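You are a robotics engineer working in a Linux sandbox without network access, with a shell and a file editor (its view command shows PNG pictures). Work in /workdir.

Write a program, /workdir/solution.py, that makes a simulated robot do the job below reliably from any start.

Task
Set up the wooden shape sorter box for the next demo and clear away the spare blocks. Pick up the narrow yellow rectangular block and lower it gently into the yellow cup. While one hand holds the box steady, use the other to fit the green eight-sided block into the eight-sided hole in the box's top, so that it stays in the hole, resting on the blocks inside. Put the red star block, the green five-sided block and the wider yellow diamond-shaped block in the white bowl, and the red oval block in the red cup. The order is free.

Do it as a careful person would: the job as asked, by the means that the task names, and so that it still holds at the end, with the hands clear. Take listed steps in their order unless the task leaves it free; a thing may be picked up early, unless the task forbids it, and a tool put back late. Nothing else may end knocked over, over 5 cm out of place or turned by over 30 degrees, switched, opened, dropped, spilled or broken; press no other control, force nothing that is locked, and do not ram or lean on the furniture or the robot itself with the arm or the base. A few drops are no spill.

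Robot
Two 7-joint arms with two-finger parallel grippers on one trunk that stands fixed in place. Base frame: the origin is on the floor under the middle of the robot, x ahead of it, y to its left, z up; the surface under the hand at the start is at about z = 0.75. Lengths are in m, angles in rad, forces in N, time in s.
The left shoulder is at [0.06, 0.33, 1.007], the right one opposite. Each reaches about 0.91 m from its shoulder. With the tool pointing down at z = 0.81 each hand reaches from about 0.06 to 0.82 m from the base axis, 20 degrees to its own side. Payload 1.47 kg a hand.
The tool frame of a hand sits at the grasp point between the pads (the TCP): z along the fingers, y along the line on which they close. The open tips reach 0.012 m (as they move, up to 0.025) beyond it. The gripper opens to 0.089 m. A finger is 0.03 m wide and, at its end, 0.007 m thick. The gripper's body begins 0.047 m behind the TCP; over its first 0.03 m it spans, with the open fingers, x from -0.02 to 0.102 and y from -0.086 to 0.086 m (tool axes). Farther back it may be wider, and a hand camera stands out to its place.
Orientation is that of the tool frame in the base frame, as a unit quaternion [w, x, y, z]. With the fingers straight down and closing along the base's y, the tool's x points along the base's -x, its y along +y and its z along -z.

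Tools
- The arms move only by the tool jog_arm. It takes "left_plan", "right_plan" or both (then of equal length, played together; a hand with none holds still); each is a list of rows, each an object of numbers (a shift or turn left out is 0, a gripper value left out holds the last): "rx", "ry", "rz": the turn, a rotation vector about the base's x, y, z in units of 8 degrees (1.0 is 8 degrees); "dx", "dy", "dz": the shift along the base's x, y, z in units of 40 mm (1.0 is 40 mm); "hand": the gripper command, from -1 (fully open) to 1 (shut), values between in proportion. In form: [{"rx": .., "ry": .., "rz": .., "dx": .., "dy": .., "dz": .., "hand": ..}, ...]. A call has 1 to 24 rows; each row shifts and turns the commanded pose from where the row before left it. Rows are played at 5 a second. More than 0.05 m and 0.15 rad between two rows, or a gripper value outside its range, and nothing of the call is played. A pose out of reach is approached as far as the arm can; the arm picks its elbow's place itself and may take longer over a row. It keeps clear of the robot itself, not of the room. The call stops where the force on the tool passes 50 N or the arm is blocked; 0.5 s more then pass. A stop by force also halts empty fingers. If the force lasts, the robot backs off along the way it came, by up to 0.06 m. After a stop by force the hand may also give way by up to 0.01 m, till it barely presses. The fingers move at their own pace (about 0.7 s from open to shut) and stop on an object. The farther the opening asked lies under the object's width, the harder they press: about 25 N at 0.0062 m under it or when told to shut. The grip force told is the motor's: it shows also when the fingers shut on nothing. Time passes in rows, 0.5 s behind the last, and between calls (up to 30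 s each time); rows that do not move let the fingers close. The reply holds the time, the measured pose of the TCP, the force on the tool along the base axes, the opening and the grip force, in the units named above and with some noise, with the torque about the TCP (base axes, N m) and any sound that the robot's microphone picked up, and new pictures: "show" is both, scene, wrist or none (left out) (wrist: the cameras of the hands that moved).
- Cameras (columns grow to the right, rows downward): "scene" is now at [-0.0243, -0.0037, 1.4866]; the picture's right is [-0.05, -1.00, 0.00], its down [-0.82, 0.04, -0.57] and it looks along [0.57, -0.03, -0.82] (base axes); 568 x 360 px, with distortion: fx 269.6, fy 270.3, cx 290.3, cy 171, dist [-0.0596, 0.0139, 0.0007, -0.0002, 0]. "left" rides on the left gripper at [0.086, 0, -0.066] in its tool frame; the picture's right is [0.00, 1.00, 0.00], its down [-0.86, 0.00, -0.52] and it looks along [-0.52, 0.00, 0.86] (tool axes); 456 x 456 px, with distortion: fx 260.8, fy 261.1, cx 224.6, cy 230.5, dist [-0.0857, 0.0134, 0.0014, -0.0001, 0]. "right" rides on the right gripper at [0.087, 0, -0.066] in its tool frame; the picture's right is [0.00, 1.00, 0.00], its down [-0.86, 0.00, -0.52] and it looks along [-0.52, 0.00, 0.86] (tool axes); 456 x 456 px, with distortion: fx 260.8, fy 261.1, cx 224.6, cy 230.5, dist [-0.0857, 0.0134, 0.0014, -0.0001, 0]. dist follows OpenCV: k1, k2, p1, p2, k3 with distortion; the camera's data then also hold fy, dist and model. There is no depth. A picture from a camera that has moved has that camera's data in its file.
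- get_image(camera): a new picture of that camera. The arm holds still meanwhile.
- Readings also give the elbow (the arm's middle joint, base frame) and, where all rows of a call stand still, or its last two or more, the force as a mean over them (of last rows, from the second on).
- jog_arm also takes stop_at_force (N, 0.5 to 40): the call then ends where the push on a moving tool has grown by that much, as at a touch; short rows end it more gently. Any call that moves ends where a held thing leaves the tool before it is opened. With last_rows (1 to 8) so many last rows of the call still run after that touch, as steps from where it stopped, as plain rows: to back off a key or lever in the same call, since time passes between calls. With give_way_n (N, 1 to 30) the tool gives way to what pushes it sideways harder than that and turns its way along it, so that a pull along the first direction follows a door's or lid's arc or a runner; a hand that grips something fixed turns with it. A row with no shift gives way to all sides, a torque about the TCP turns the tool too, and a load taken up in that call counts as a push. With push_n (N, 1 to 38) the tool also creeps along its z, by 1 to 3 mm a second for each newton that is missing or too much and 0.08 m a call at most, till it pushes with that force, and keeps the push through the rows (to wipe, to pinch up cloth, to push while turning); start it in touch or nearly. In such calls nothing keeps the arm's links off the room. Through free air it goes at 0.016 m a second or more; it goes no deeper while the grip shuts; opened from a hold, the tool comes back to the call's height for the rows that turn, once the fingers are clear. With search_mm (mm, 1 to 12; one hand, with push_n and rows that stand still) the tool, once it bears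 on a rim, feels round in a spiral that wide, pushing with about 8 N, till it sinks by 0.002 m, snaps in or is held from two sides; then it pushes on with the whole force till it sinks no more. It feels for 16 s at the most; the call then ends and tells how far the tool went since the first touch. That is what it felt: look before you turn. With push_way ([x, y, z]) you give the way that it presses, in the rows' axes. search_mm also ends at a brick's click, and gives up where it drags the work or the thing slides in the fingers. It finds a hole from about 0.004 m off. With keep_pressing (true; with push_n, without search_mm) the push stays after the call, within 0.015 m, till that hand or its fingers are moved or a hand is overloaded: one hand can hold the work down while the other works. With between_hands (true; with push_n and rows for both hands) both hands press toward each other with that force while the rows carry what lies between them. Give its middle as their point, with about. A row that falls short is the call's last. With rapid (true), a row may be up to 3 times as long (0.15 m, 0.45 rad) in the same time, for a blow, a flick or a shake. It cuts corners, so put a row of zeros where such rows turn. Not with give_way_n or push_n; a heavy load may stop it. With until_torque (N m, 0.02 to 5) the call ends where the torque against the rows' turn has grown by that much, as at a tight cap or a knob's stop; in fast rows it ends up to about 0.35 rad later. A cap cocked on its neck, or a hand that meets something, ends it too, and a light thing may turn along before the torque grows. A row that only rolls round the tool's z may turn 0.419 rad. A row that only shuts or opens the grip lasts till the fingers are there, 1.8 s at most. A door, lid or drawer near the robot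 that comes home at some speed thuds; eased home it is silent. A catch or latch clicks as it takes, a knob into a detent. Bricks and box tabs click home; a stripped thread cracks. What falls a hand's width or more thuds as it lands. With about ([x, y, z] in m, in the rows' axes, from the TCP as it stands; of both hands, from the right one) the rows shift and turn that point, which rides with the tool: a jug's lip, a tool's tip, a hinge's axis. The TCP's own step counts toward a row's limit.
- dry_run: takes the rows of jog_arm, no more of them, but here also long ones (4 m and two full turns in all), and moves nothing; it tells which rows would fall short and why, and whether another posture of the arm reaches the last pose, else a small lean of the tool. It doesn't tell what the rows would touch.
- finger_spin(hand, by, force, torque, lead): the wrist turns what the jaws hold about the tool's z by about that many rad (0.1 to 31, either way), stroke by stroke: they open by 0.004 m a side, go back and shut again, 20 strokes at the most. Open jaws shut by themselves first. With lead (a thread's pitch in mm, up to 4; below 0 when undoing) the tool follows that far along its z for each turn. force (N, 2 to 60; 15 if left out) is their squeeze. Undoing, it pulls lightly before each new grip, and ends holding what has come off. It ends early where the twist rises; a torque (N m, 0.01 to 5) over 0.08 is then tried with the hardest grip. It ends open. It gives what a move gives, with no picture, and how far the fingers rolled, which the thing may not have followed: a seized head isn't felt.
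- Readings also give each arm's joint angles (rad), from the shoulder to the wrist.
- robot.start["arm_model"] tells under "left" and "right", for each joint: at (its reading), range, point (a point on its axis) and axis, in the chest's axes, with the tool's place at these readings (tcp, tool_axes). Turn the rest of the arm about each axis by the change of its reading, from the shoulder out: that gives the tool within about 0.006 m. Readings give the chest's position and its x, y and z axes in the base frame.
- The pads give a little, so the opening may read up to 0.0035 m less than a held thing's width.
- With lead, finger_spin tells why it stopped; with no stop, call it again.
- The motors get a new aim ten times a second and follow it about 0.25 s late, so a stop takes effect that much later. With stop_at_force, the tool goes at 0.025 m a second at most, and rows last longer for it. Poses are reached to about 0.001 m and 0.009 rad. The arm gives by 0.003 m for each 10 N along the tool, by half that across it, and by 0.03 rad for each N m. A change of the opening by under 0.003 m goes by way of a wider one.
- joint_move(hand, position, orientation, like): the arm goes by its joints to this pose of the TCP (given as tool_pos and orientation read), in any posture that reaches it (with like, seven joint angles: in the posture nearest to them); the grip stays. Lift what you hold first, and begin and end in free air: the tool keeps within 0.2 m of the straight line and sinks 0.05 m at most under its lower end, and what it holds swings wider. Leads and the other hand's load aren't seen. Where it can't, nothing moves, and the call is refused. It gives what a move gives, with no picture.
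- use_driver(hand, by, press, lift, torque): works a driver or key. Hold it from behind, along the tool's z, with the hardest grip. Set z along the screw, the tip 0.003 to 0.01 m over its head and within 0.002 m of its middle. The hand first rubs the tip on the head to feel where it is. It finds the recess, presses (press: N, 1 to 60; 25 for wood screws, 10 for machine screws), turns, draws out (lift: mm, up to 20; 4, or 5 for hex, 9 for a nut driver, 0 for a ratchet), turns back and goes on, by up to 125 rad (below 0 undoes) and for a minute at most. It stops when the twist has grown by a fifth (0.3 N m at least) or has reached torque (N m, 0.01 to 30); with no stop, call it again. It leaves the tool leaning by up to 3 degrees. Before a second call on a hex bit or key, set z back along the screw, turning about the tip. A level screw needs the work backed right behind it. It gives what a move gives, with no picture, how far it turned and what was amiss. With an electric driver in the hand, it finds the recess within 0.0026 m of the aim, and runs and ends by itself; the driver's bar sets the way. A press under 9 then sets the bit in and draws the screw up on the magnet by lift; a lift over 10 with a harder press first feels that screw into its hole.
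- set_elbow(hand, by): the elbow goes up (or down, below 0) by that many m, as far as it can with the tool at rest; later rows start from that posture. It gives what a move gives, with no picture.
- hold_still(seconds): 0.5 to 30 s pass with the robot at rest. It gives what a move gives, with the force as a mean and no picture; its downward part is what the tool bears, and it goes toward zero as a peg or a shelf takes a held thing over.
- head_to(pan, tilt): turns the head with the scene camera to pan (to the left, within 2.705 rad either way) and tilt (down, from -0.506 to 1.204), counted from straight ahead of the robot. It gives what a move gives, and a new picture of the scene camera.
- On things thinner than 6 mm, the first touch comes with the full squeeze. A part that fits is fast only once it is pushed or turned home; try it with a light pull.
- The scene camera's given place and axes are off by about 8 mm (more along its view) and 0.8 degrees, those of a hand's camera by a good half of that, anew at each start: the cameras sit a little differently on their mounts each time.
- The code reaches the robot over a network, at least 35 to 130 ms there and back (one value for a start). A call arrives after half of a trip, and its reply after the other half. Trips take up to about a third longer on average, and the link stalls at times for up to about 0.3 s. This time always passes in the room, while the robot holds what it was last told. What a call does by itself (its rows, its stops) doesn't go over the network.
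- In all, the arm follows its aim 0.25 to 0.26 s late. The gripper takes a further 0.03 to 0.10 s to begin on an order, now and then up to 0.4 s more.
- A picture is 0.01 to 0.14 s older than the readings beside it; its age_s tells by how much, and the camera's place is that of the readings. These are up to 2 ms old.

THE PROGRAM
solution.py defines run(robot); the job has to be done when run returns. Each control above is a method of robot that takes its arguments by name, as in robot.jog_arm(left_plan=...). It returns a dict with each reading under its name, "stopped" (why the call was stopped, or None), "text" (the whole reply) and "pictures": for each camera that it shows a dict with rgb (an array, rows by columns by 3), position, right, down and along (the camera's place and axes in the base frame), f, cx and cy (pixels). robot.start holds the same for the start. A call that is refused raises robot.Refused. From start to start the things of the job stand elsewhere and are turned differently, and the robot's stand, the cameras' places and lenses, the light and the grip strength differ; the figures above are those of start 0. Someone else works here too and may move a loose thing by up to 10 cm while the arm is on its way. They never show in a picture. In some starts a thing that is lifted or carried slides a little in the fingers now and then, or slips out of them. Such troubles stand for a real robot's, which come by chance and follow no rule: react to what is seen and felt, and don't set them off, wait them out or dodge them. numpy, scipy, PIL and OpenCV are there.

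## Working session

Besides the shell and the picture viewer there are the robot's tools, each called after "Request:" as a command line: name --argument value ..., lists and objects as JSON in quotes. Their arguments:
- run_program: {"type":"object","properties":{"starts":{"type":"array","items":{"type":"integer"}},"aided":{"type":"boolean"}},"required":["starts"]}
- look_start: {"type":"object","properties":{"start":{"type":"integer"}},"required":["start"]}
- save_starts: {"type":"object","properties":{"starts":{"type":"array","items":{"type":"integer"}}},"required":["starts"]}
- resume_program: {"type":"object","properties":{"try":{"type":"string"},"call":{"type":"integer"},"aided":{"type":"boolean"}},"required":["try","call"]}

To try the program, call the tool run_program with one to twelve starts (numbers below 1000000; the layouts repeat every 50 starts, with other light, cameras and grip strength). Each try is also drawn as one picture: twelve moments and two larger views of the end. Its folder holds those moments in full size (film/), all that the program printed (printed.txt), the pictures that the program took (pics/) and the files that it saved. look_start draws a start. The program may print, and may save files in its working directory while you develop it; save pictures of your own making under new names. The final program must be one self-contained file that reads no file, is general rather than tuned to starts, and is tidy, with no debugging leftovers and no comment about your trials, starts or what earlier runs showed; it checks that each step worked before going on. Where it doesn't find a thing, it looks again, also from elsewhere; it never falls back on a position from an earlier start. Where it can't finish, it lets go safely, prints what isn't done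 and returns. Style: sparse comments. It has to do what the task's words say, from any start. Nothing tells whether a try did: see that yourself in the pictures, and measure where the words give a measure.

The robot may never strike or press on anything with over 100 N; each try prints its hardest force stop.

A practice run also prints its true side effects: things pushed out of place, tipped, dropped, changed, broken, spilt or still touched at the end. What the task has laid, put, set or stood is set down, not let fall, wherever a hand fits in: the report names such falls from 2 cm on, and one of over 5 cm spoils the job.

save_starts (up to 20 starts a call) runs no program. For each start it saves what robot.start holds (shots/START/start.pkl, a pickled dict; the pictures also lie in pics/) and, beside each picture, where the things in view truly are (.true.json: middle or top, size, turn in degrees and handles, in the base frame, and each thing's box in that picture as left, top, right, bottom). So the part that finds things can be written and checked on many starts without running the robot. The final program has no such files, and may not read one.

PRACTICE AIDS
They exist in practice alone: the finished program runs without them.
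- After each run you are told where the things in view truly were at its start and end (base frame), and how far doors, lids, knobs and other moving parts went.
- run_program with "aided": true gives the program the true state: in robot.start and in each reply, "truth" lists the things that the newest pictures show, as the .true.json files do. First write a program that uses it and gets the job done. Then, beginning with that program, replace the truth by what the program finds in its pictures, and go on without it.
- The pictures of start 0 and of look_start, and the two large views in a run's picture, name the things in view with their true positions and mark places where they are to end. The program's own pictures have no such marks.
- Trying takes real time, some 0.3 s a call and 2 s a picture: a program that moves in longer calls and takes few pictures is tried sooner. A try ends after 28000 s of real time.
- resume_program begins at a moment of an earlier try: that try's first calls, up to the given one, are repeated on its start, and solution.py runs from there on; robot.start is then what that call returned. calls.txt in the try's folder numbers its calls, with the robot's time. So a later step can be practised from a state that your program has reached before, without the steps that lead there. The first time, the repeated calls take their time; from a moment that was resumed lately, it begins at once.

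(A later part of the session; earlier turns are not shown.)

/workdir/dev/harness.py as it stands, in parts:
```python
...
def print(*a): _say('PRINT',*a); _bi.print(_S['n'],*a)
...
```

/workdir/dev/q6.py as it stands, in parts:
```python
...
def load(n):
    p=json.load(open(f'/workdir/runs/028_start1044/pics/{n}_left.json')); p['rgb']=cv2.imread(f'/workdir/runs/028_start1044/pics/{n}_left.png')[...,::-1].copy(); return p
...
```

Request:
run_program --starts '[2030,2031,2032,2033,2035,2036,2037,2038,2040,2041,2042,2047]'

```text
start 2030: the program ran to its end; ended at 372 s after 185 calls; force stops 0; side effects: none; picture: runs/033_start2030/film.png
truly, at the start (base frame, m): rectangle block middle [0.561, 0.191, 0.913], turned 89.0 degrees; cup yellow top [0.708, -0.061, 0.754], turned -128.0 degrees; shape sorter box middle [0.537, 0.146, 0.821], turned 105.0 degrees; octagon block middle [0.286, 0.026, 0.77], turned 76.0 degrees; octagon hole top [0.575, 0.127, 0.886], turned 105.0 degrees; star block middle [0.391, 0.001, 0.77], turned -113.0 degrees; bowl top [0.566, -0.449, 0.757], turned 166.0 degrees; pentagon block middle [0.387, -0.332, 0.77], turned 71.0 degrees; diamond block middle [0.565, -0.211, 0.77], turned -13.0 degrees; oval block middle [0.52, -0.128, 0.77], turned 34.0 degrees; cup red top [0.459, -0.244, 0.754], turned 158.0 degrees; sliding lid middle [0.553, 0.087, 0.829], slid to -0.0 (shut 0.0, open 0.12); clover block middle [0.583, 0.131, 0.839], turned -165.0 degrees; triangle block middle [0.487, 0.169, 0.779], turned 139.0 degrees; trapezoid block middle [0.506, 0.099, 0.779], turned -75.0 degrees; nesting cup middle [0.459, -0.244, 0.781], turned 158.0 degrees
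truly, at the end (base frame, m): rectangle block middle [0.707, -0.061, 0.774], turned 44.0 degrees; cup yellow top [0.708, -0.062, 0.754], turned -128.0 degrees; shape sorter box middle [0.537, 0.146, 0.821], turned 105.0 degrees; octagon block middle [0.574, 0.128, 0.876], turned 15.0 degrees; octagon hole top [0.575, 0.127, 0.886], turned 105.0 degrees; star block middle [0.54, -0.447, 0.781], turned -136.0 degrees; bowl top [0.56, -0.452, 0.757], turned 166.0 degrees; pentagon block middle [0.553, -0.483, 0.788], turned -169.0 degrees; diamond block middle [0.576, -0.452, 0.777], turned -66.0 degrees; oval block middle [0.458, -0.244, 0.774], turned 28.0 degrees; cup red top [0.459, -0.244, 0.754], turned 158.0 degrees; round peg middle [0.435, -0.627, 0.784], turned -90.0 degrees; square peg middle [0.435, -0.677, 0.784], turned -90.0 degrees; sorting tray middle [0.4, -0.687, 0.762], turned -90.0 degrees; hexagonal peg middle [0.435, -0.727, 0.784], turned -90.0 degrees; bowl middle [0.56, -0.452, 0.778], turned 166.0 degrees
truly, parts that move: sliding lid slides from 0 (shut) to 120 (open) mm: -0 at the start, -0 to -0 on the way, -0 at the end

start 2031: the program ran to its end; ended at 379 s after 184 calls; force stops 0; side effects: none; picture: runs/033_start2031/film.png
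truly, at the start (base frame, m): rectangle block middle [0.609, 0.084, 0.913], turned -121.0 degrees; cup yellow top [0.747, -0.04, 0.754], turned -90.0 degrees; shape sorter box middle [0.652, 0.111, 0.821], turned -105.0 degrees; octagon block middle [0.388, 0.165, 0.77], turned -82.0 degrees; octagon hole top [0.629, 0.146, 0.886], turned -105.0 degrees; star block middle [0.58, -0.061, 0.77], turned 153.0 degrees; bowl top [0.54, -0.362, 0.757], turned 45.0 degrees; pentagon block middle [0.674, -0.13, 0.77], turned 58.0 degrees; diamond block middle [0.443, -0.057, 0.77], turned 137.0 degrees; oval block middle [0.37, -0.091, 0.77], turned -30.0 degrees; cup red top [0.587, -0.168, 0.754], turned 74.0 degrees; clover block middle [0.62, 0.146, 0.839], turned -15.0 degrees
truly, at the end (base frame, m): rectangle block middle [0.751, -0.038, 0.774], turned -45.0 degrees; cup yellow top [0.748, -0.041, 0.754], turned -91.0 degrees; shape sorter box middle [0.652, 0.111, 0.821], turned -105.0 degrees; octagon block middle [0.63, 0.145, 0.876], turned -15.0 degrees; octagon hole top [0.629, 0.146, 0.886], turned -105.0 degrees; star block middle [0.514, -0.37, 0.782], turned 167.0 degrees; bowl top [0.538, -0.367, 0.757], turned 50.0 degrees; pentagon block middle [0.541, -0.395, 0.788], turned -4.0 degrees; diamond block middle [0.553, -0.363, 0.777], turned 130.0 degrees; oval block middle [0.587, -0.168, 0.774], turned -76.0 degrees; cup red top [0.587, -0.168, 0.754], turned 74.0 degrees; round peg middle [0.552, -0.54, 0.784], turned -90.0 degrees; square peg middle [0.552, -0.59, 0.784], turned -90.0 degrees; sorting tray middle [0.517, -0.6, 0.762], turned -90.0 degrees; bowl middle [0.538, -0.367, 0.778], turned 50.0 degrees; hexagonal peg middle [0.552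, -0.64, 0.784], turned -90.0 degrees
truly, parts that move: sliding lid slides from 0 (shut) to 120 (open) mm: -0 at the start, -0 to -0 on the way, -0 at the end

start 2032: the program ran to its end; ended at 394 s after 188 calls; force stops 0; side effects: none; picture: runs/033_start2032/film.png
truly, at the start (base frame, m): rectangle block middle [0.664, 0.151, 0.913], turned -123.0 degrees; cup yellow top [0.428, 0.115, 0.754], turned -28.0 degrees; shape sorter box middle [0.708, 0.176, 0.821], turned -107.0 degrees; octagon block middle [0.484, 0.219, 0.77], turned 102.0 degrees; octagon hole top [0.686, 0.212, 0.886], turned -107.0 degrees; star block middle [0.463, -0.031, 0.77], turned 72.0 degrees; bowl top [0.333, -0.251, 0.757], turned -171.0 degrees; pentagon block middle [0.37, 0.005, 0.77], turned -178.0 degrees; diamond block middle [0.318, -0.126, 0.77], turned 160.0 degrees; oval block middle [0.616, -0.106, 0.77], turned -91.0 degrees; cup red top [0.528, -0.21, 0.754], turned -114.0 degrees; nesting cup middle [0.428, 0.115, 0.78], turned -28.0 degrees; bowl middle [0.333, -0.251, 0.778], turned -171.0 degrees; nesting cup middle [0.528, -0.21, 0.781], turned -114.0 degrees
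truly, at the end (base frame, m): rectangle block middle [0.428, 0.116, 0.774], turned -135.0 degrees; cup yellow top [0.428, 0.115, 0.754], turned -28.0 degrees; shape sorter box middle [0.708, 0.176, 0.821], turned -107.0 degrees; octagon block middle [0.686, 0.211, 0.876], turned -157.0 degrees; octagon hole top [0.686, 0.212, 0.886], turned -107.0 degrees; star block middle [0.358, -0.235, 0.782], turned -68.0 degrees; bowl top [0.339, -0.246, 0.757], turned -173.0 degrees; pentagon block middle [0.322, -0.216, 0.791], turned -68.0 degrees; diamond block middle [0.324, -0.253, 0.777], turned 131.0 degrees; oval block middle [0.528, -0.211, 0.774], turned -76.0 degrees; cup red top [0.528, -0.21, 0.754], turned -114.0 degrees; round peg middle [0.4, -0.49, 0.784], turned -90.0 degrees; square peg middle [0.4, -0.54, 0.784], turned -90.0 degrees; hexagonal peg middle [0.4, -0.59, 0.784], turned -90.0 degrees; sorting tray middle [0.365, -0.55, 0.762], turned -90.0 degrees; bowl middle [0.339, -0.246, 0.778], turned -173.0 degrees
truly, parts that move: sliding lid slides from 0 (shut) to 120 (open) mm: -0 at the start, -0 to -0 on the way, -0 at the end

start 2033: the program ran to its end; ended at 397 s after 190 calls; force stops 0; side effects: none; picture: runs/033_start2033/film.png
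truly, at the start (base frame, m): rectangle block middle [0.415, 0.143, 0.913], turned -100.0 degrees; cup yellow top [0.694, 0.008, 0.754], turned 91.0 degrees; shape sorter box middle [0.446, 0.184, 0.821], turned -84.0 degrees; octagon block middle [0.327, 0.217, 0.77], turned -71.0 degrees; octagon hole top [0.412, 0.208, 0.886], turned -84.0 degrees; star block middle [0.297, 0.048, 0.77], turned 174.0 degrees; bowl top [0.482, -0.363, 0.757], turned -18.0 degrees; pentagon block middle [0.505, -0.156, 0.77], turned -141.0 degrees; diamond block middle [0.284, -0.244, 0.77], turned -94.0 degrees; oval block middle [0.531, -0.073, 0.77], turned -166.0 degrees; cup red top [0.431, -0.058, 0.754], turned 169.0 degrees; clover block middle [0.403, 0.206, 0.839], turned 6.0 degrees; sliding lid middle [0.44, 0.245, 0.829], slid to -0.0 (shut 0.0, open 0.12); hexagon block middle [0.403, 0.206, 0.805], turned -84.0 degrees; nesting cup middle [0.431, -0.058, 0.781], turned 169.0 degrees; parallelogram block middle [0.407, 0.15, 0.779], turned -80.0 degrees
truly, at the end (base frame, m): rectangle block middle [0.693, 0.008, 0.774], turned -120.0 degrees; cup yellow top [0.694, 0.007, 0.754], turned 90.0 degrees; shape sorter box middle [0.446, 0.184, 0.821], turned -84.0 degrees; octagon block middle [0.413, 0.208, 0.876], turned -39.0 degrees; octagon hole top [0.412, 0.208, 0.886], turned -84.0 degrees; star block middle [0.461, -0.346, 0.783], turned 58.0 degrees; bowl top [0.473, -0.365, 0.757], turned -23.0 degrees; pentagon block middle [0.455, -0.383, 0.785], turned -115.0 degrees; diamond block middle [0.488, -0.369, 0.777], turned -133.0 degrees; oval block middle [0.431, -0.057, 0.774], turned -120.0 degrees; cup red top [0.431, -0.058, 0.754], turned 169.0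 degrees; round peg middle [0.41, -0.54, 0.784], turned -90.0 degrees; square peg middle [0.41, -0.59, 0.784], turned -90.0 degrees; hexagonal peg middle [0.41, -0.64, 0.784], turned -90.0 degrees; sorting tray middle [0.375, -0.6, 0.762], turned -90.0 degrees; bowl middle [0.473, -0.365, 0.778], turned -23.0 degrees
truly, parts that move: sliding lid slides from 0 (shut) to 120 (open) mm: -0 at the start, -0 to -0 on the way, -0 at the end

start 2035: the program ran to its end; ended at 371 s after 184 calls; force stops 0; side effects: none; picture: runs/033_start2035/film.png
truly, at the start (base frame, m): rectangle block middle [0.588, 0.135, 0.913], turned -150.0 degrees; shape sorter box middle [0.639, 0.137, 0.821], turned -134.0 degrees; octagon block middle [0.525, 0.283, 0.77], turned -108.0 degrees; octagon hole top [0.636, 0.179, 0.886], turned -134.0 degrees; star block middle [0.52, -0.091, 0.77], turned -92.0 degrees; bowl top [0.495, -0.372, 0.757], turned -54.0 degrees; pentagon block middle [0.452, 0.018, 0.77], turned -30.0 degrees; diamond block middle [0.352, 0.052, 0.77], turned -162.0 degrees; oval block middle [0.641, -0.126, 0.77], turned -61.0 degrees; cup red top [0.693, -0.266, 0.754], turned -175.0 degrees; nesting cup middle [0.614, -0.048, 0.78], turned -95.0 degrees; bowl middle [0.495, -0.372, 0.778], turned -54.0 degrees
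truly, at the end (base frame, m): rectangle block middle [0.612, -0.048, 0.774], turned -120.0 degrees; shape sorter box middle [0.639, 0.137, 0.821], turned -135.0 degrees; octagon block middle [0.636, 0.178, 0.876], turned -90.0 degrees; octagon hole top [0.636, 0.179, 0.886], turned -135.0 degrees; star block middle [0.509, -0.345, 0.782], turned -34.0 degrees; bowl top [0.501, -0.367, 0.757], turned -60.0 degrees; pentagon block middle [0.53, -0.375, 0.786], turned -7.0 degrees; diamond block middle [0.491, -0.378, 0.778], turned 155.0 degrees; oval block middle [0.693, -0.266, 0.774], turned -90.0 degrees; cup red top [0.693, -0.266, 0.754], turned -175.0 degrees; round peg middle [0.446, -0.54, 0.784], turned -90.0 degrees; square peg middle [0.446, -0.59, 0.784], turned -90.0 degrees; sorting tray middle [0.411, -0.6, 0.762], turned -90.0 degrees; hexagonal peg middle [0.446, -0.64, 0.784], turned -90.0 degrees; bowl middle [0.501, -0.367, 0.778], turned -60.0 degrees
truly, parts that move: sliding lid slides from 0 (shut) to 120 (open) mm: -0 at the start, -0 to -0 on the way, -0 at the end; controller turret turns from 0 (shut) to -50 (open) degrees: 0 at the start, 0 to 0 on the way, 0 at the end

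start 2036: the program ran to its end; ended at 367 s after 185 calls; force stops 0; side effects: none; picture: runs/033_start2036/film.png
truly, at the start (base frame, m): rectangle block middle [0.702, 0.193, 0.913], turned 82.0 degrees; cup yellow top [0.757, -0.074, 0.754], turned 46.0 degrees; shape sorter box middle [0.672, 0.152, 0.821], turned 98.0 degrees; octagon block middle [0.462, 0.033, 0.77], turned -119.0 degrees; octagon hole top [0.707, 0.129, 0.886], turned 98.0 degrees; star block middle [0.373, -0.027, 0.77], turned -108.0 degrees; bowl top [0.519, -0.423, 0.757], turned 179.0 degrees; pentagon block middle [0.61, -0.12, 0.77], turned -139.0 degrees; diamond block middle [0.567, -0.28, 0.77], turned 35.0 degrees; oval block middle [0.473, -0.244, 0.77], turned -21.0 degrees
truly, at the end (base frame, m): rectangle block middle [0.759, -0.075, 0.774], turned 45.0 degrees; cup yellow top [0.757, -0.073, 0.754], turned 46.0 degrees; shape sorter box middle [0.672, 0.152, 0.821], turned 98.0 degrees; octagon block middle [0.706, 0.129, 0.876], turned -37.0 degrees; octagon hole top [0.707, 0.129, 0.886], turned 98.0 degrees; star block middle [0.523, -0.394, 0.781], turned 134.0 degrees; bowl top [0.518, -0.414, 0.757], turned 173.0 degrees; pentagon block middle [0.489, -0.419, 0.787], turned -172.0 degrees; diamond block middle [0.521, -0.43, 0.778], turned 4.0 degrees; oval block middle [0.688, -0.213, 0.774], turned -77.0 degrees; cup red top [0.687, -0.213, 0.754], turned 91.0 degrees; round peg middle [0.485, -0.56, 0.784], turned -90.0 degrees; square peg middle [0.485, -0.61, 0.784], turned -90.0 degrees; sorting tray middle [0.45, -0.62, 0.762], turned -90.0 degrees; hexagonal peg middle [0.485, -0.66, 0.784], turned -90.0 degrees; bowl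 middle [0.518, -0.414, 0.778], turned 173.0 degrees
truly, parts that move: sliding lid slides from 0 (shut) to 120 (open) mm: -0 at the start, -0 to -0 on the way, -0 at the end; controller turret turns from 0 (shut) to -50 (open) degrees: 0 at the start, 0 to 0 on the way, 0 at the end

start 2037: the program ran to its end; ended at 367 s after 183 calls; force stops 0; side effects: none; picture: runs/033_start2037/film.png
truly, at the start (base frame, m): rectangle block middle [0.597, 0.04, 0.913], turned -118.0 degrees; cup yellow top [0.756, -0.132, 0.754], turned -47.0 degrees; shape sorter box middle [0.639, 0.069, 0.821], turned -102.0 degrees; octagon block middle [0.503, 0.145, 0.77], turned -69.0 degrees; octagon hole top [0.614, 0.102, 0.886], turned -102.0 degrees; star block middle [0.389, -0.106, 0.77], turned 154.0 degrees; bowl top [0.479, -0.415, 0.757], turned -32.0 degrees; pentagon block middle [0.635, -0.183, 0.77], turned -61.0 degrees; diamond block middle [0.512, -0.174, 0.77], turned -44.0 degrees; oval block middle [0.578, -0.273, 0.77], turned 73.0 degrees; cup red top [0.723, -0.361, 0.754], turned -166.0 degrees; clover block middle [0.605, 0.103, 0.839], turned -12.0 degrees
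truly, at the end (base frame, m): rectangle block middle [0.758, -0.133, 0.774], turned -90.0 degrees; cup yellow top [0.756, -0.133, 0.754], turned -47.0 degrees; shape sorter box middle [0.639, 0.069, 0.821], turned -102.0 degrees; octagon block middle [0.614, 0.101, 0.876], turned -147.0 degrees; octagon hole top [0.614, 0.102, 0.886], turned -102.0 degrees; star block middle [0.451, -0.404, 0.782], turned 66.0 degrees; bowl top [0.471, -0.416, 0.757], turned -28.0 degrees; pentagon block middle [0.467, -0.448, 0.788], turned -141.0 degrees; diamond block middle [0.487, -0.42, 0.777], turned -76.0 degrees; oval block middle [0.724, -0.36, 0.774], turned 74.0 degrees; cup red top [0.723, -0.36, 0.754], turned -166.0 degrees; bowl middle [0.471, -0.416, 0.778], turned -28.0 degrees; round peg middle [0.579, -0.59, 0.784], turned -90.0 degrees
truly, parts that move: sliding lid slides from 0 (shut) to 120 (open) mm: -0 at the start, -0 to -0 on the way, -0 at the end

start 2038: the program ran to its end; ended at 385 s after 187 calls; force stops 0; side effects: none; picture: runs/033_start2038/film.png
truly, at the start (base frame, m): rectangle block middle [0.551, 0.147, 0.913], turned -161.0 degrees; cup yellow top [0.454, -0.189, 0.754], turned -121.0 degrees; shape sorter box middle [0.601, 0.139, 0.821], turned -145.0 degrees; octagon block middle [0.308, 0.088, 0.77], turned -168.0 degrees; octagon hole top [0.606, 0.181, 0.886], turned -145.0 degrees; star block middle [0.327, 0.152, 0.77], turned 108.0 degrees; bowl top [0.415, -0.372, 0.757], turned -72.0 degrees; pentagon block middle [0.472, 0.004, 0.77], turned -163.0 degrees; diamond block middle [0.345, -0.097, 0.77], turned 133.0 degrees; oval block middle [0.545, -0.176, 0.77], turned 144.0 degrees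; cup red top [0.685, -0.238, 0.754], turned -66.0 degrees; nesting cup middle [0.454, -0.189, 0.78], turned -121.0 degrees
truly, at the end (base frame, m): rectangle block middle [0.454, -0.189, 0.774], turned -135.0 degrees; cup yellow top [0.455, -0.189, 0.754], turned -121.0 degrees; shape sorter box middle [0.601, 0.139, 0.821], turned -145.0 degrees; octagon block middle [0.606, 0.18, 0.876], turned -100.0 degrees; octagon hole top [0.606, 0.181, 0.886], turned -145.0 degrees; star block middle [0.414, -0.393, 0.782], turned -71.0 degrees; bowl top [0.412, -0.373, 0.757], turned -75.0 degrees; pentagon block middle [0.384, -0.363, 0.786], turned 33.0 degrees; diamond block middle [0.427, -0.363, 0.778], turned 153.0 degrees; oval block middle [0.686, -0.238, 0.774], turned 90.0 degrees; round peg middle [0.399, -0.54, 0.784], turned -90.0 degrees; square peg middle [0.399, -0.59, 0.784], turned -90.0 degrees; hexagonal peg middle [0.399, -0.64, 0.784], turned -90.0 degrees; sorting tray middle [0.364, -0.6, 0.762], turned -90.0 degrees; bowl middle [0.412, -0.373, 0.778], turned -75.0 degrees
truly, parts that move: sliding lid slides from 0 (shut) to 120 (open) mm: -0 at the start, -0 to -0 on the way, -0 at the end; controller turret turns from 0 (shut) to -50 (open) degrees: 0 at the start, 0 to 0 on the way, 0 at the end

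start 2040: the program ran to its end; ended at 375 s after 184 calls; force stops 0; side effects: none; picture: runs/033_start2040/film.png
truly, at the start (base frame, m): rectangle block middle [0.644, 0.095, 0.913], turned -107.0 degrees; cup yellow top [0.709, -0.191, 0.754], turned 8.0 degrees; shape sorter box middle [0.68, 0.131, 0.821], turned -91.0 degrees; octagon block middle [0.5, 0.216, 0.77], turned 65.0 degrees; octagon hole top [0.649, 0.159, 0.886], turned -91.0 degrees; star block middle [0.428, 0.036, 0.77], turned -80.0 degrees; bowl top [0.367, -0.437, 0.757], turned 154.0 degrees; pentagon block middle [0.315, -0.075, 0.77], turned -59.0 degrees; diamond block middle [0.473, -0.066, 0.77], turned 102.0 degrees; oval block middle [0.311, -0.2, 0.77], turned 9.0 degrees; cup red top [0.653, -0.479, 0.754], turned -14.0 degrees; bowl middle [0.367, -0.437, 0.778], turned 154.0 degrees
truly, at the end (base frame, m): rectangle block middle [0.708, -0.191, 0.774], turned -60.0 degrees; cup yellow top [0.709, -0.19, 0.754], turned 8.0 degrees; shape sorter box middle [0.68, 0.131, 0.821], turned -91.0 degrees; octagon block middle [0.65, 0.159, 0.876], turned -136.0 degrees; octagon hole top [0.649, 0.159, 0.886], turned -91.0 degrees; star block middle [0.371, -0.406, 0.783], turned -2.0 degrees; bowl top [0.365, -0.43, 0.757], turned 155.0 degrees; pentagon block middle [0.339, -0.429, 0.785], turned -113.0 degrees; diamond block middle [0.37, -0.445, 0.778], turned 5.0 degrees; oval block middle [0.656, -0.479, 0.774], turned -106.0 degrees; bowl middle [0.365, -0.43, 0.778], turned 155.0 degrees; round peg middle [0.471, -0.59, 0.784], turned -90.0 degrees; square peg middle [0.471, -0.64, 0.784], turned -90.0 degrees; sorting tray middle [0.436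, -0.65, 0.762], turned -90.0 degrees; hexagonal peg middle [0.471, -0.69, 0.784], turned -90.0 degrees
truly, parts that move: sliding lid slides from 0 (shut) to 120 (open) mm: -0 at the start, -0 to -0 on the way, -0 at the end; controller turret turns from 0 (shut) to -50 (open) degrees: 0 at the start, 0 to 0 on the way, 0 at the end

start 2041: the program ran to its end; ended at 443 s after 216 calls; force stops 0; side effects: none; picture: runs/033_start2041/film.png
truly, at the start (base frame, m): rectangle block middle [0.514, 0.229, 0.913], turned 146.0 degrees; cup yellow top [0.741, -0.054, 0.754], turned 33.0 degrees; shape sorter box middle [0.538, 0.184, 0.821], turned 162.0 degrees; octagon block middle [0.437, 0.336, 0.77], turned -101.0 degrees; octagon hole top [0.574, 0.205, 0.886], turned 162.0 degrees; star block middle [0.416, -0.199, 0.77], turned 89.0 degrees; bowl top [0.574, -0.272, 0.757], turned -110.0 degrees; pentagon block middle [0.458, -0.045, 0.77], turned 135.0 degrees; diamond block middle [0.583, -0.099, 0.77], turned 151.0 degrees; oval block middle [0.553, 0.048, 0.77], turned -88.0 degrees; cup red top [0.727, -0.276, 0.754], turned 72.0 degrees; clover block middle [0.575, 0.214, 0.839], turned -108.0 degrees; triangle block middle [0.491, 0.155, 0.779], turned -164.0 degrees; sliding lid middle [0.596, 0.164, 0.829], slid to -0.0 (shut 0.0, open 0.12); hexagon block middle [0.576, 0.214, 0.805], turned 162.0 degrees; trapezoid block middle [0.56, 0.132, 0.779], turned -18.0 degrees
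truly, at the end (base frame, m): rectangle block middle [0.744, -0.052, 0.774], turned 120.0 degrees; cup yellow top [0.741, -0.054, 0.754], turned 33.0 degrees; shape sorter box middle [0.538, 0.184, 0.821], turned 162.0 degrees; octagon block middle [0.574, 0.205, 0.876], turned -63.0 degrees; octagon hole top [0.574, 0.205, 0.886], turned 162.0 degrees; star block middle [0.564, -0.293, 0.781], turned -74.0 degrees; pentagon block middle [0.539, -0.264, 0.787], turned 95.0 degrees; diamond block middle [0.581, -0.264, 0.778], turned 157.0 degrees; oval block middle [0.727, -0.277, 0.774], turned -90.0 degrees; cup red top [0.727, -0.277, 0.754], turned 72.0 degrees; round peg middle [0.535, -0.523, 0.784], turned -90.0 degrees; square peg middle [0.535, -0.573, 0.784], turned -90.0 degrees; sorting tray middle [0.5, -0.583, 0.762], turned -90.0 degrees; hexagonal peg middle [0.535, -0.623, 0.784], turned -90.0 degrees
truly, parts that move: sliding lid slides from 0 (shut) to 120 (open) mm: -0 at the start, -0 to -0 on the way, -0 at the end

start 2042: the program ran to its end; ended at 452 s after 211 calls; force stops 0; side effects: none; picture: runs/033_start2042/film.png
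truly, at the start (base frame, m): rectangle block middle [0.374, 0.188, 0.913], turned 59.0 degrees; cup yellow top [0.673, -0.106, 0.754], turned 153.0 degrees; shape sorter box middle [0.331, 0.161, 0.821], turned 75.0 degrees; octagon block middle [0.467, 0.272, 0.77], turned 99.0 degrees; octagon hole top [0.354, 0.126, 0.886], turned 75.0 degrees; star block middle [0.507, 0.007, 0.77], turned 12.0 degrees; bowl top [0.371, -0.404, 0.757], turned -81.0 degrees; pentagon block middle [0.567, -0.32, 0.77], turned -144.0 degrees; diamond block middle [0.536, -0.103, 0.77], turned 163.0 degrees; oval block middle [0.414, -0.267, 0.77], turned 162.0 degrees; cup red top [0.655, -0.228, 0.754], turned 81.0 degrees; clover block middle [0.363, 0.125, 0.839], turned 165.0 degrees; sliding lid middle [0.315, 0.102, 0.829], slid to -0.0 (shut 0.0, open 0.12); square block middle [0.363, 0.125, 0.774], turned 75.0 degrees; parallelogram block middle [0.38, 0.178, 0.779], turned 79.0 degrees; trapezoid block middle [0.281, 0.136, 0.779], turned -105.0 degrees
truly, at the end (base frame, m): rectangle block middle [0.674, -0.105, 0.774], turned 105.0 degrees; cup yellow top [0.673, -0.106, 0.754], turned 153.0 degrees; shape sorter box middle [0.331, 0.161, 0.821], turned 75.0 degrees; octagon block middle [0.354, 0.127, 0.876], turned 75.0 degrees; octagon hole top [0.354, 0.126, 0.886], turned 75.0 degrees; star block middle [0.362, -0.434, 0.784], turned -139.0 degrees; bowl top [0.361, -0.405, 0.757], turned -75.0 degrees; pentagon block middle [0.342, -0.39, 0.784], turned -140.0 degrees; diamond block middle [0.375, -0.397, 0.778], turned 114.0 degrees; oval block middle [0.656, -0.229, 0.774], turned 104.0 degrees; round peg middle [0.374, -0.54, 0.784], turned -90.0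 degrees; square peg middle [0.374, -0.59, 0.784], turned -90.0 degrees; bowl middle [0.361, -0.405, 0.778], turned -75.0 degrees; hexagonal peg middle [0.374, -0.64, 0.784], turned -90.0 degrees; sorting tray middle [0.339, -0.6, 0.762], turned -90.0 degrees; peg board middle [0.559, -0.6, 0.765], turned -90.0 degrees
truly, parts that move: sliding lid slides from 0 (shut) to 120 (open) mm: -0 at the start, -0 to -0 on the way, -0 at the end
star: the target did not keep still.

start 2047: the program ran to its end; ended at 414 s after 217 calls; force stops 0; side effects: none; picture: runs/033_start2047/film.png
truly, at the start (base frame, m): rectangle block middle [0.842, 0.123, 0.913], turned 16.0 degrees; cup yellow top [0.623, 0.033, 0.754], turned -46.0 degrees; shape sorter box middle [0.792, 0.134, 0.821], turned 31.0 degrees; octagon block middle [0.493, 0.099, 0.77], turned -49.0 degrees; octagon hole top [0.785, 0.092, 0.886], turned 31.0 degrees; star block middle [0.413, 0.163, 0.77], turned -20.0 degrees; bowl top [0.734, -0.372, 0.757], turned 12.0 degrees; pentagon block middle [0.78, -0.071, 0.77], turned -55.0 degrees; diamond block middle [0.559, -0.093, 0.77], turned 44.0 degrees; oval block middle [0.533, 0.018, 0.77], turned 145.0 degrees; cup red top [0.807, -0.164, 0.754], turned -179.0 degrees
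truly, at the end (base frame, m): rectangle block middle [0.624, 0.033, 0.774], turned -105.0 degrees; cup yellow top [0.623, 0.033, 0.754], turned -46.0 degrees; shape sorter box middle [0.792, 0.134, 0.821], turned 31.0 degrees; octagon block middle [0.785, 0.094, 0.876], turned -148.0 degrees; octagon hole top [0.785, 0.093, 0.886], turned 31.0 degrees; star block middle [0.743, -0.396, 0.782], turned -139.0 degrees; bowl top [0.737, -0.374, 0.757], turned 12.0 degrees; pentagon block middle [0.762, -0.351, 0.791], turned 0.0 degrees; diamond block middle [0.724, -0.365, 0.778], turned 27.0 degrees; oval block middle [0.807, -0.163, 0.774], turned 104.0 degrees; cup red top [0.807, -0.164, 0.754], turned -179.0 degrees; round peg middle [0.577, -0.54, 0.784], turned -90.0 degrees; square peg middle [0.577, -0.59, 0.784], turned -90.0 degrees; sorting tray middle [0.542, -0.6, 0.762], turned -90.0 degrees
truly, parts that move: sliding lid slides from 0 (shut) to 120 (open) mm: -0 at the start, -0 to -0 on the way, -0 at the end
```

View /workdir/runs/033_start2042/film.png

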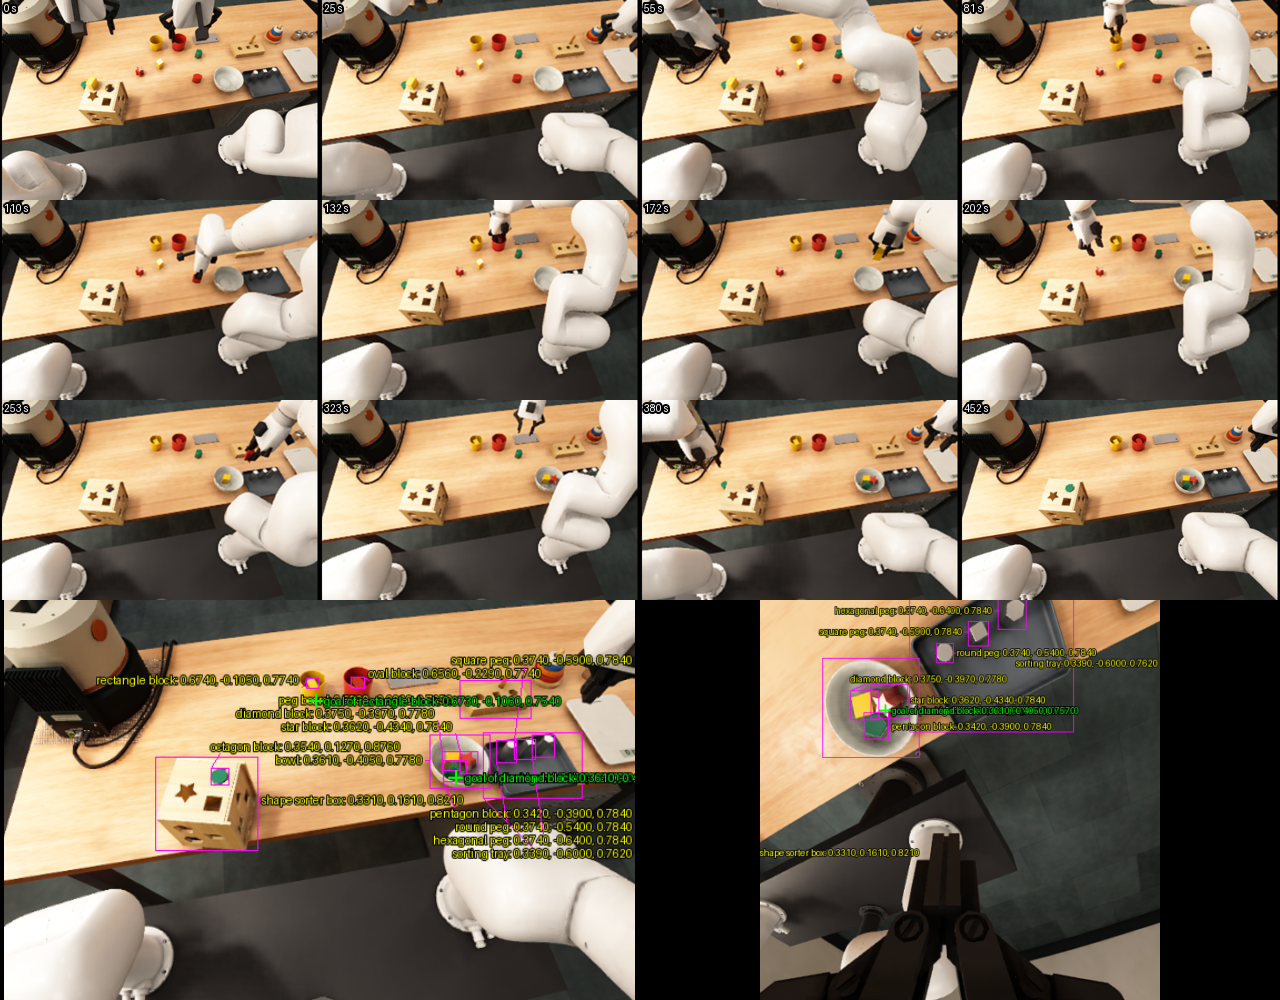

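```bash
cd /workdir && for d in runs/033_*; do echo "== $d $(cat $d/printed.txt | head -5)"; done; grep -n "keep still" solution.py; cut -c1-150 runs/033_start2042/calls.txt | sed -n 85,150p; ls runs/033_start2042/pics | grep png | wc -l
```

```text
== runs/033_start2030 
== runs/033_start2031 
== runs/033_start2032 
== runs/033_start2033 
== runs/033_start2035 
== runs/033_start2036 
== runs/033_start2037 
== runs/033_start2038 
== runs/033_start2040 
== runs/033_start2041 
== runs/033_start2042 star: the target did not keep still.
== runs/033_start2047 
1319:        raise Setback(f"the {name} did not keep still")
1366:        raise Setback("the target did not keep still")
85 172.3 s jog_arm
86 174.9 s jog_arm
87 175.8 s jog_arm
88 178.2 s jog_arm
89 181.2 s jog_arm
90 183.8 s jog_arm
91 184.9 s hold_still
92 186.0 s jog_arm
93 186.8 s jog_arm
94 188.5 s jog_arm
95 190.8 s jog_arm
96 191.7 s jog_arm
97 200.4 s jog_arm
98 201.5 s jog_arm
99 202.3 s jog_arm
100 203.2 s jog_arm
101 205.6 s jog_arm
102 206.4 s jog_arm
103 208.2 s jog_arm
104 210.0 s jog_arm
105 211.8 s jog_arm
106 212.6 s jog_arm
107 213.5 s jog_arm
108 215.6 s jog_arm
109 221.5 s jog_arm
110 223.0 s jog_arm
111 223.9 s jog_arm
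112 229.4 s jog_arm
113 230.3 s jog_arm
114 235.9 s jog_arm
115 236.8 s jog_arm
116 239.5 s jog_arm
117 240.3 s jog_arm
118 246.2 s jog_arm
119 247.1 s jog_arm
120 252.6 s jog_arm
121 253.5 s jog_arm
122 256.5 s jog_arm
123 257.4 s jog_arm
124 263.6 s jog_arm
125 264.5 s jog_arm
126 270.0 s jog_arm
127 270.9 s jog_arm
128 273.8 s jog_arm
129 274.7 s jog_arm
130 280.9 s jog_arm
131 281.8 s jog_arm
132 284.8 s jog_arm
133 286.9 s hold_still
134 292.1 s jog_arm
135 293.0 s jog_arm
136 296.1 s jog_arm
137 297.0 s jog_arm
138 299.7 s jog_arm
139 302.8 s jog_arm
140 306.3 s jog_arm
141 307.4 s jog_arm
142 308.2 s jog_arm
143 309.9 s jog_arm
144 313.8 s jog_arm
145 314.7 s jog_arm
146 323.3 s jog_arm
147 324.6 s jog_arm
148 325.4 s jog_arm
149 326.3 s jog_arm
150 329.3 s jog_arm
61
```

```bash
cd /workdir && sed -n 1285,1440p solution.py; ls runs/033_start2042/pics | grep png | tr '\n' ' '
```

```text
        if hand.held:
            hand.regard(view, level)
        carried = [self.carrier().carried().corners] if self.carrier() else []
        view.blind = view.hands = view.silhouette(hand.parts()[:8] + self.planner.other(hand).parts() + carried, 3)
        self.world.see(view)
        return view

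    def survey(self, hand):
        """A first look over the bench, whose pictures also serve to calibrate the hand's camera."""
        hand.grip(WIDEST)
        pictures, parts = [], []
        for pose in LOOKOUTS[hand.side] + MORE_LOOKOUTS[hand.side]:
            self.bring(hand, pose)
            pictures.append(hand.snap())
            parts.append(hand.parts()[:8])
            if len(pictures) >= len(LOOKOUTS[hand.side]) and hand.calibrate(pictures):
                break
        return [View(picture, hand.mount, fingers) for picture, fingers in zip(pictures, parts)]

    def nearest_hand(self, place):
        def effort(hand):
            return norm(place - SHOULDER[hand.side]) + 0.3 * norm(place - hand.pose[:3])

        return self.carrier() or min(self.hands, key=effort)

    def look_into(self, name, hand=None):
        for _ in range(3):
            place = self.find(name).centre
            hand = hand or self.nearest_hand(place)
            aside = np.array([0, 0.1 * hand.sign, 0]) * (name == "box")
            self.bring(hand, lookout(hand, place + aside, self.find(name).top + 0.14))
            view = self.look(hand)
            if name in self.world.things and norm(self.world.things[name].centre - place) < 0.02:
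                return view
        raise Setback(f"the {name} did not keep still")

    def vantages(self, name):
        """Hands and poses from which to look for a thing: first round its last place, then all over the bench."""
        near = self.world.last_seen.get(name)
        if near is not None:
            hand = self.nearest_hand(near)
            for offset in np.r_[[[0, 0]], ring(3, 0.13)]:
                yield hand, lookout(hand, np.clip(near[:2] + offset, [0.33, -0.5], [0.8, 0.33]), 1.05)
        for table in (LOOKOUTS, MORE_LOOKOUTS):
            for hand in [self.carrier()] if self.carrier() else self.hands:
                yield from ((hand, pose) for pose in table[hand.side])

    def find(self, name):
        for count, (hand, pose) in enumerate(self.vantages(name)):
            if name in GOALS and name not in self.world.things and count == 1:
                found = self.world.find_in_goal(self.look_into(GOALS[name]), name)
                if found:
                    self.world.things.setdefault(name, found)
            if name in self.world.things:
                break
            self.bring(hand, pose)
            self.look(hand)
        if name not in self.world.things:
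            raise NotFound(f"the {name} was not found")
        return self.world.things[name]

    def approach(self, make_plan, heights):
        """Brings a hand down over its planned pose in stages, looking and planning anew at each."""
        stage = 0
        for looks in range(11):
            self.find("box")
            plan = make_plan()
            if not plan:
                return None
            hand, hand.aim = plan.hand, plan.pose
            miss = apart(hand.pose, within_reach(hand.side, plan.pose + heights[stage] * RISE))
            if miss > 0.025 or not looks:
                stage = 0
            elif stage < len(heights) - 1:
                stage += 1
            elif miss < 0.01:
                return plan
            self.bring(hand, plan.pose + heights[stage] * RISE)
            if not hand.held:
                hand.grip(plan.width + GRASP_PLAY)
            self.look(hand)
        raise Setback("the target did not keep still")

    # -------------------------------------------------------- the steps

    def transfer(self, name):
        """Takes a block to its goal, by way of the table where one grasp won't do."""
        limit = self.setbacks + 4
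        for _ in range(12):
            hand = self.carrier()
            try:
                if name in self.world.stowed:
                    self.world.review(self.look_into(GOALS[name]), GOALS[name])
                elif not hand:
                    if self.setbacks > limit - 4:
                        self.look_into(name)
                        self.look_into(GOALS[name])
                    self.pick(name)
                elif hand.held.name != name or not hand.grasp.direct:
                    self.set_down(hand, None)
                elif name == "octagon":
                    self.fit(hand)
                else:
                    self.set_down(hand, GOALS[name])
            except self.troubles as trouble:
                print(f"{name}: {trouble}.")
                self.regroup()
                if isinstance(trouble, NotFound):
                    break
            if name in self.world.done or self.setbacks >= limit:
                break
        self.put_away()

    def regroup(self):
        self.setbacks += 1
        for hand in sorted(self.hands, key=lambda each: each.held is None):
            if apart(hand.pose, PARKED[hand.side]) > 0.02:
                hand.shunned.append(hand.aim)
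            if hand.pose[2] < 1.0:
                with contextlib.suppress(*self.troubles):
                    hand.move([within_reach(hand.side, hand.pose + 0.06 * RISE)], 0.01)
            if hand.grasp and not hand.held:
                self.world.last_seen[self.world.held] = at_height(hand.pose, TABLE)
                self.world.held = hand.grasp = None
        self.robot.hold_still(seconds=1.5)

    def put_away(self):
        """Sets a block that is still held down on a free spot, or at last on whatever is under it."""
        for attempt in range(4):
            hand = self.carrier()
            try:
                if hand and attempt < 3:
                    self.set_down(hand, None)
                elif hand:
                    hand.lower(hand.pose - (hand.carried().bottom - TABLE + 0.01) * RISE, 4)
                    self.let_go(hand, None)
                    self.rise(hand, 0.06)
            except self.troubles:
                self.regroup()

    def pick(self, name):
        def make_plan():
            block = self.find(name)
            plan = self.planner.grasp(block, self.world.things.get(goal.name, goal))
            if self.world.in_goal(block) and (name in self.laid or not plan):
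                self.world.stow(block)
                return None
            if not plan:
                raise Setback("no grasp has room")
            return plan

        goal = self.find(GOALS[name])
        grasp = self.approach(make_plan, (0.14, 0.03))
        if not grasp:
            return
        hand = grasp.hand
000_left.png 000_right.png 000_scene.png 009_left.png 011_left.png 014_left.png 018_right.png 021_right.png 023_right.png 028_right.png 031_right.png 037_right.png 041_right.png 043_right.png 053_right.png 057_right.png 062_right.png 064_right.png 070_right.png 074_right.png 077_right.png 087_right.png 090_right.png 095_right.png 097_right.png 103_right.png 107_right.png 109_right.png 120_right.png 125_right.png 127_right.png 133_right.png 137_right.png 140_right.png 143_right.png 145_right.png 147_right.png 150_right.png 152_right.png 154_right.png 157_right.png 159_right.png 161_right.png 166_right.png 168_right.png 177_right.png 182_right.png 184_right.png 186_right.png 191_right.png 195_right.png 197_right.png 206_right.png 213_left.png 215_left.png 220_left.png 223_left.png 230_left.png 234_left.png 237_left.png 244_left.png 
```

```bash
cd /workdir && python - <<'P'
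import json
from PIL import Image, ImageDraw
ids=[125,127,133,137,140,143,145,147,150,152,154,157,159,161,166]
W=Image.new('RGB',(5*300,3*300))
for k,i in enumerate(ids):
    im=Image.open(f'runs/033_start2042/pics/{i:03d}_right.png').convert('RGB').resize((300,300))
    ImageDraw.Draw(im).text((4,4),str(i),fill=(255,255,0))
    W.paste(im,((k%5)*300,(k//5)*300))
    j=json.load(open(f'runs/033_start2042/pics/{i:03d}_right.json'))
    print(i,[round(x,3) for x in j['position']],[round(x,2) for x in j['right']])
W.save('dev/dither_2042.png')
P
grep -n "def " solution.py | sed -n '/class Planner/,$p' | head -5; grep -n "class Planner" solution.py
```

```text
125 [0.574, 0.08, 0.986] [0.76, -0.65, -0.0]
127 [0.574, 0.079, 0.872] [0.75, -0.66, 0.0]
133 [0.575, 0.077, 0.844] [0.74, -0.67, -0.0]
137 [0.344, -0.542, 1.027] [-0.98, 0.17, -0.0]
140 [0.445, -0.404, 1.014] [0.1, -0.99, 0.01]
143 [0.347, -0.541, 1.026] [-0.99, 0.16, -0.0]
145 [0.343, -0.543, 0.951] [-0.99, 0.16, 0.0]
147 [0.443, -0.407, 1.013] [0.1, -0.99, 0.01]
150 [0.346, -0.539, 1.029] [-0.99, 0.17, 0.01]
152 [0.346, -0.542, 0.951] [-0.99, 0.16, 0.0]
154 [0.442, -0.406, 1.012] [0.1, -0.99, 0.01]
157 [0.346, -0.537, 1.027] [-0.98, 0.17, 0.0]
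159 [0.345, -0.545, 0.951] [-0.99, 0.16, 0.0]
161 [0.443, -0.404, 1.013] [0.11, -0.99, 0.01]
166 [0.347, -0.539, 1.025] [-0.98, 0.17, 0.0]
1027:class Planner:
```

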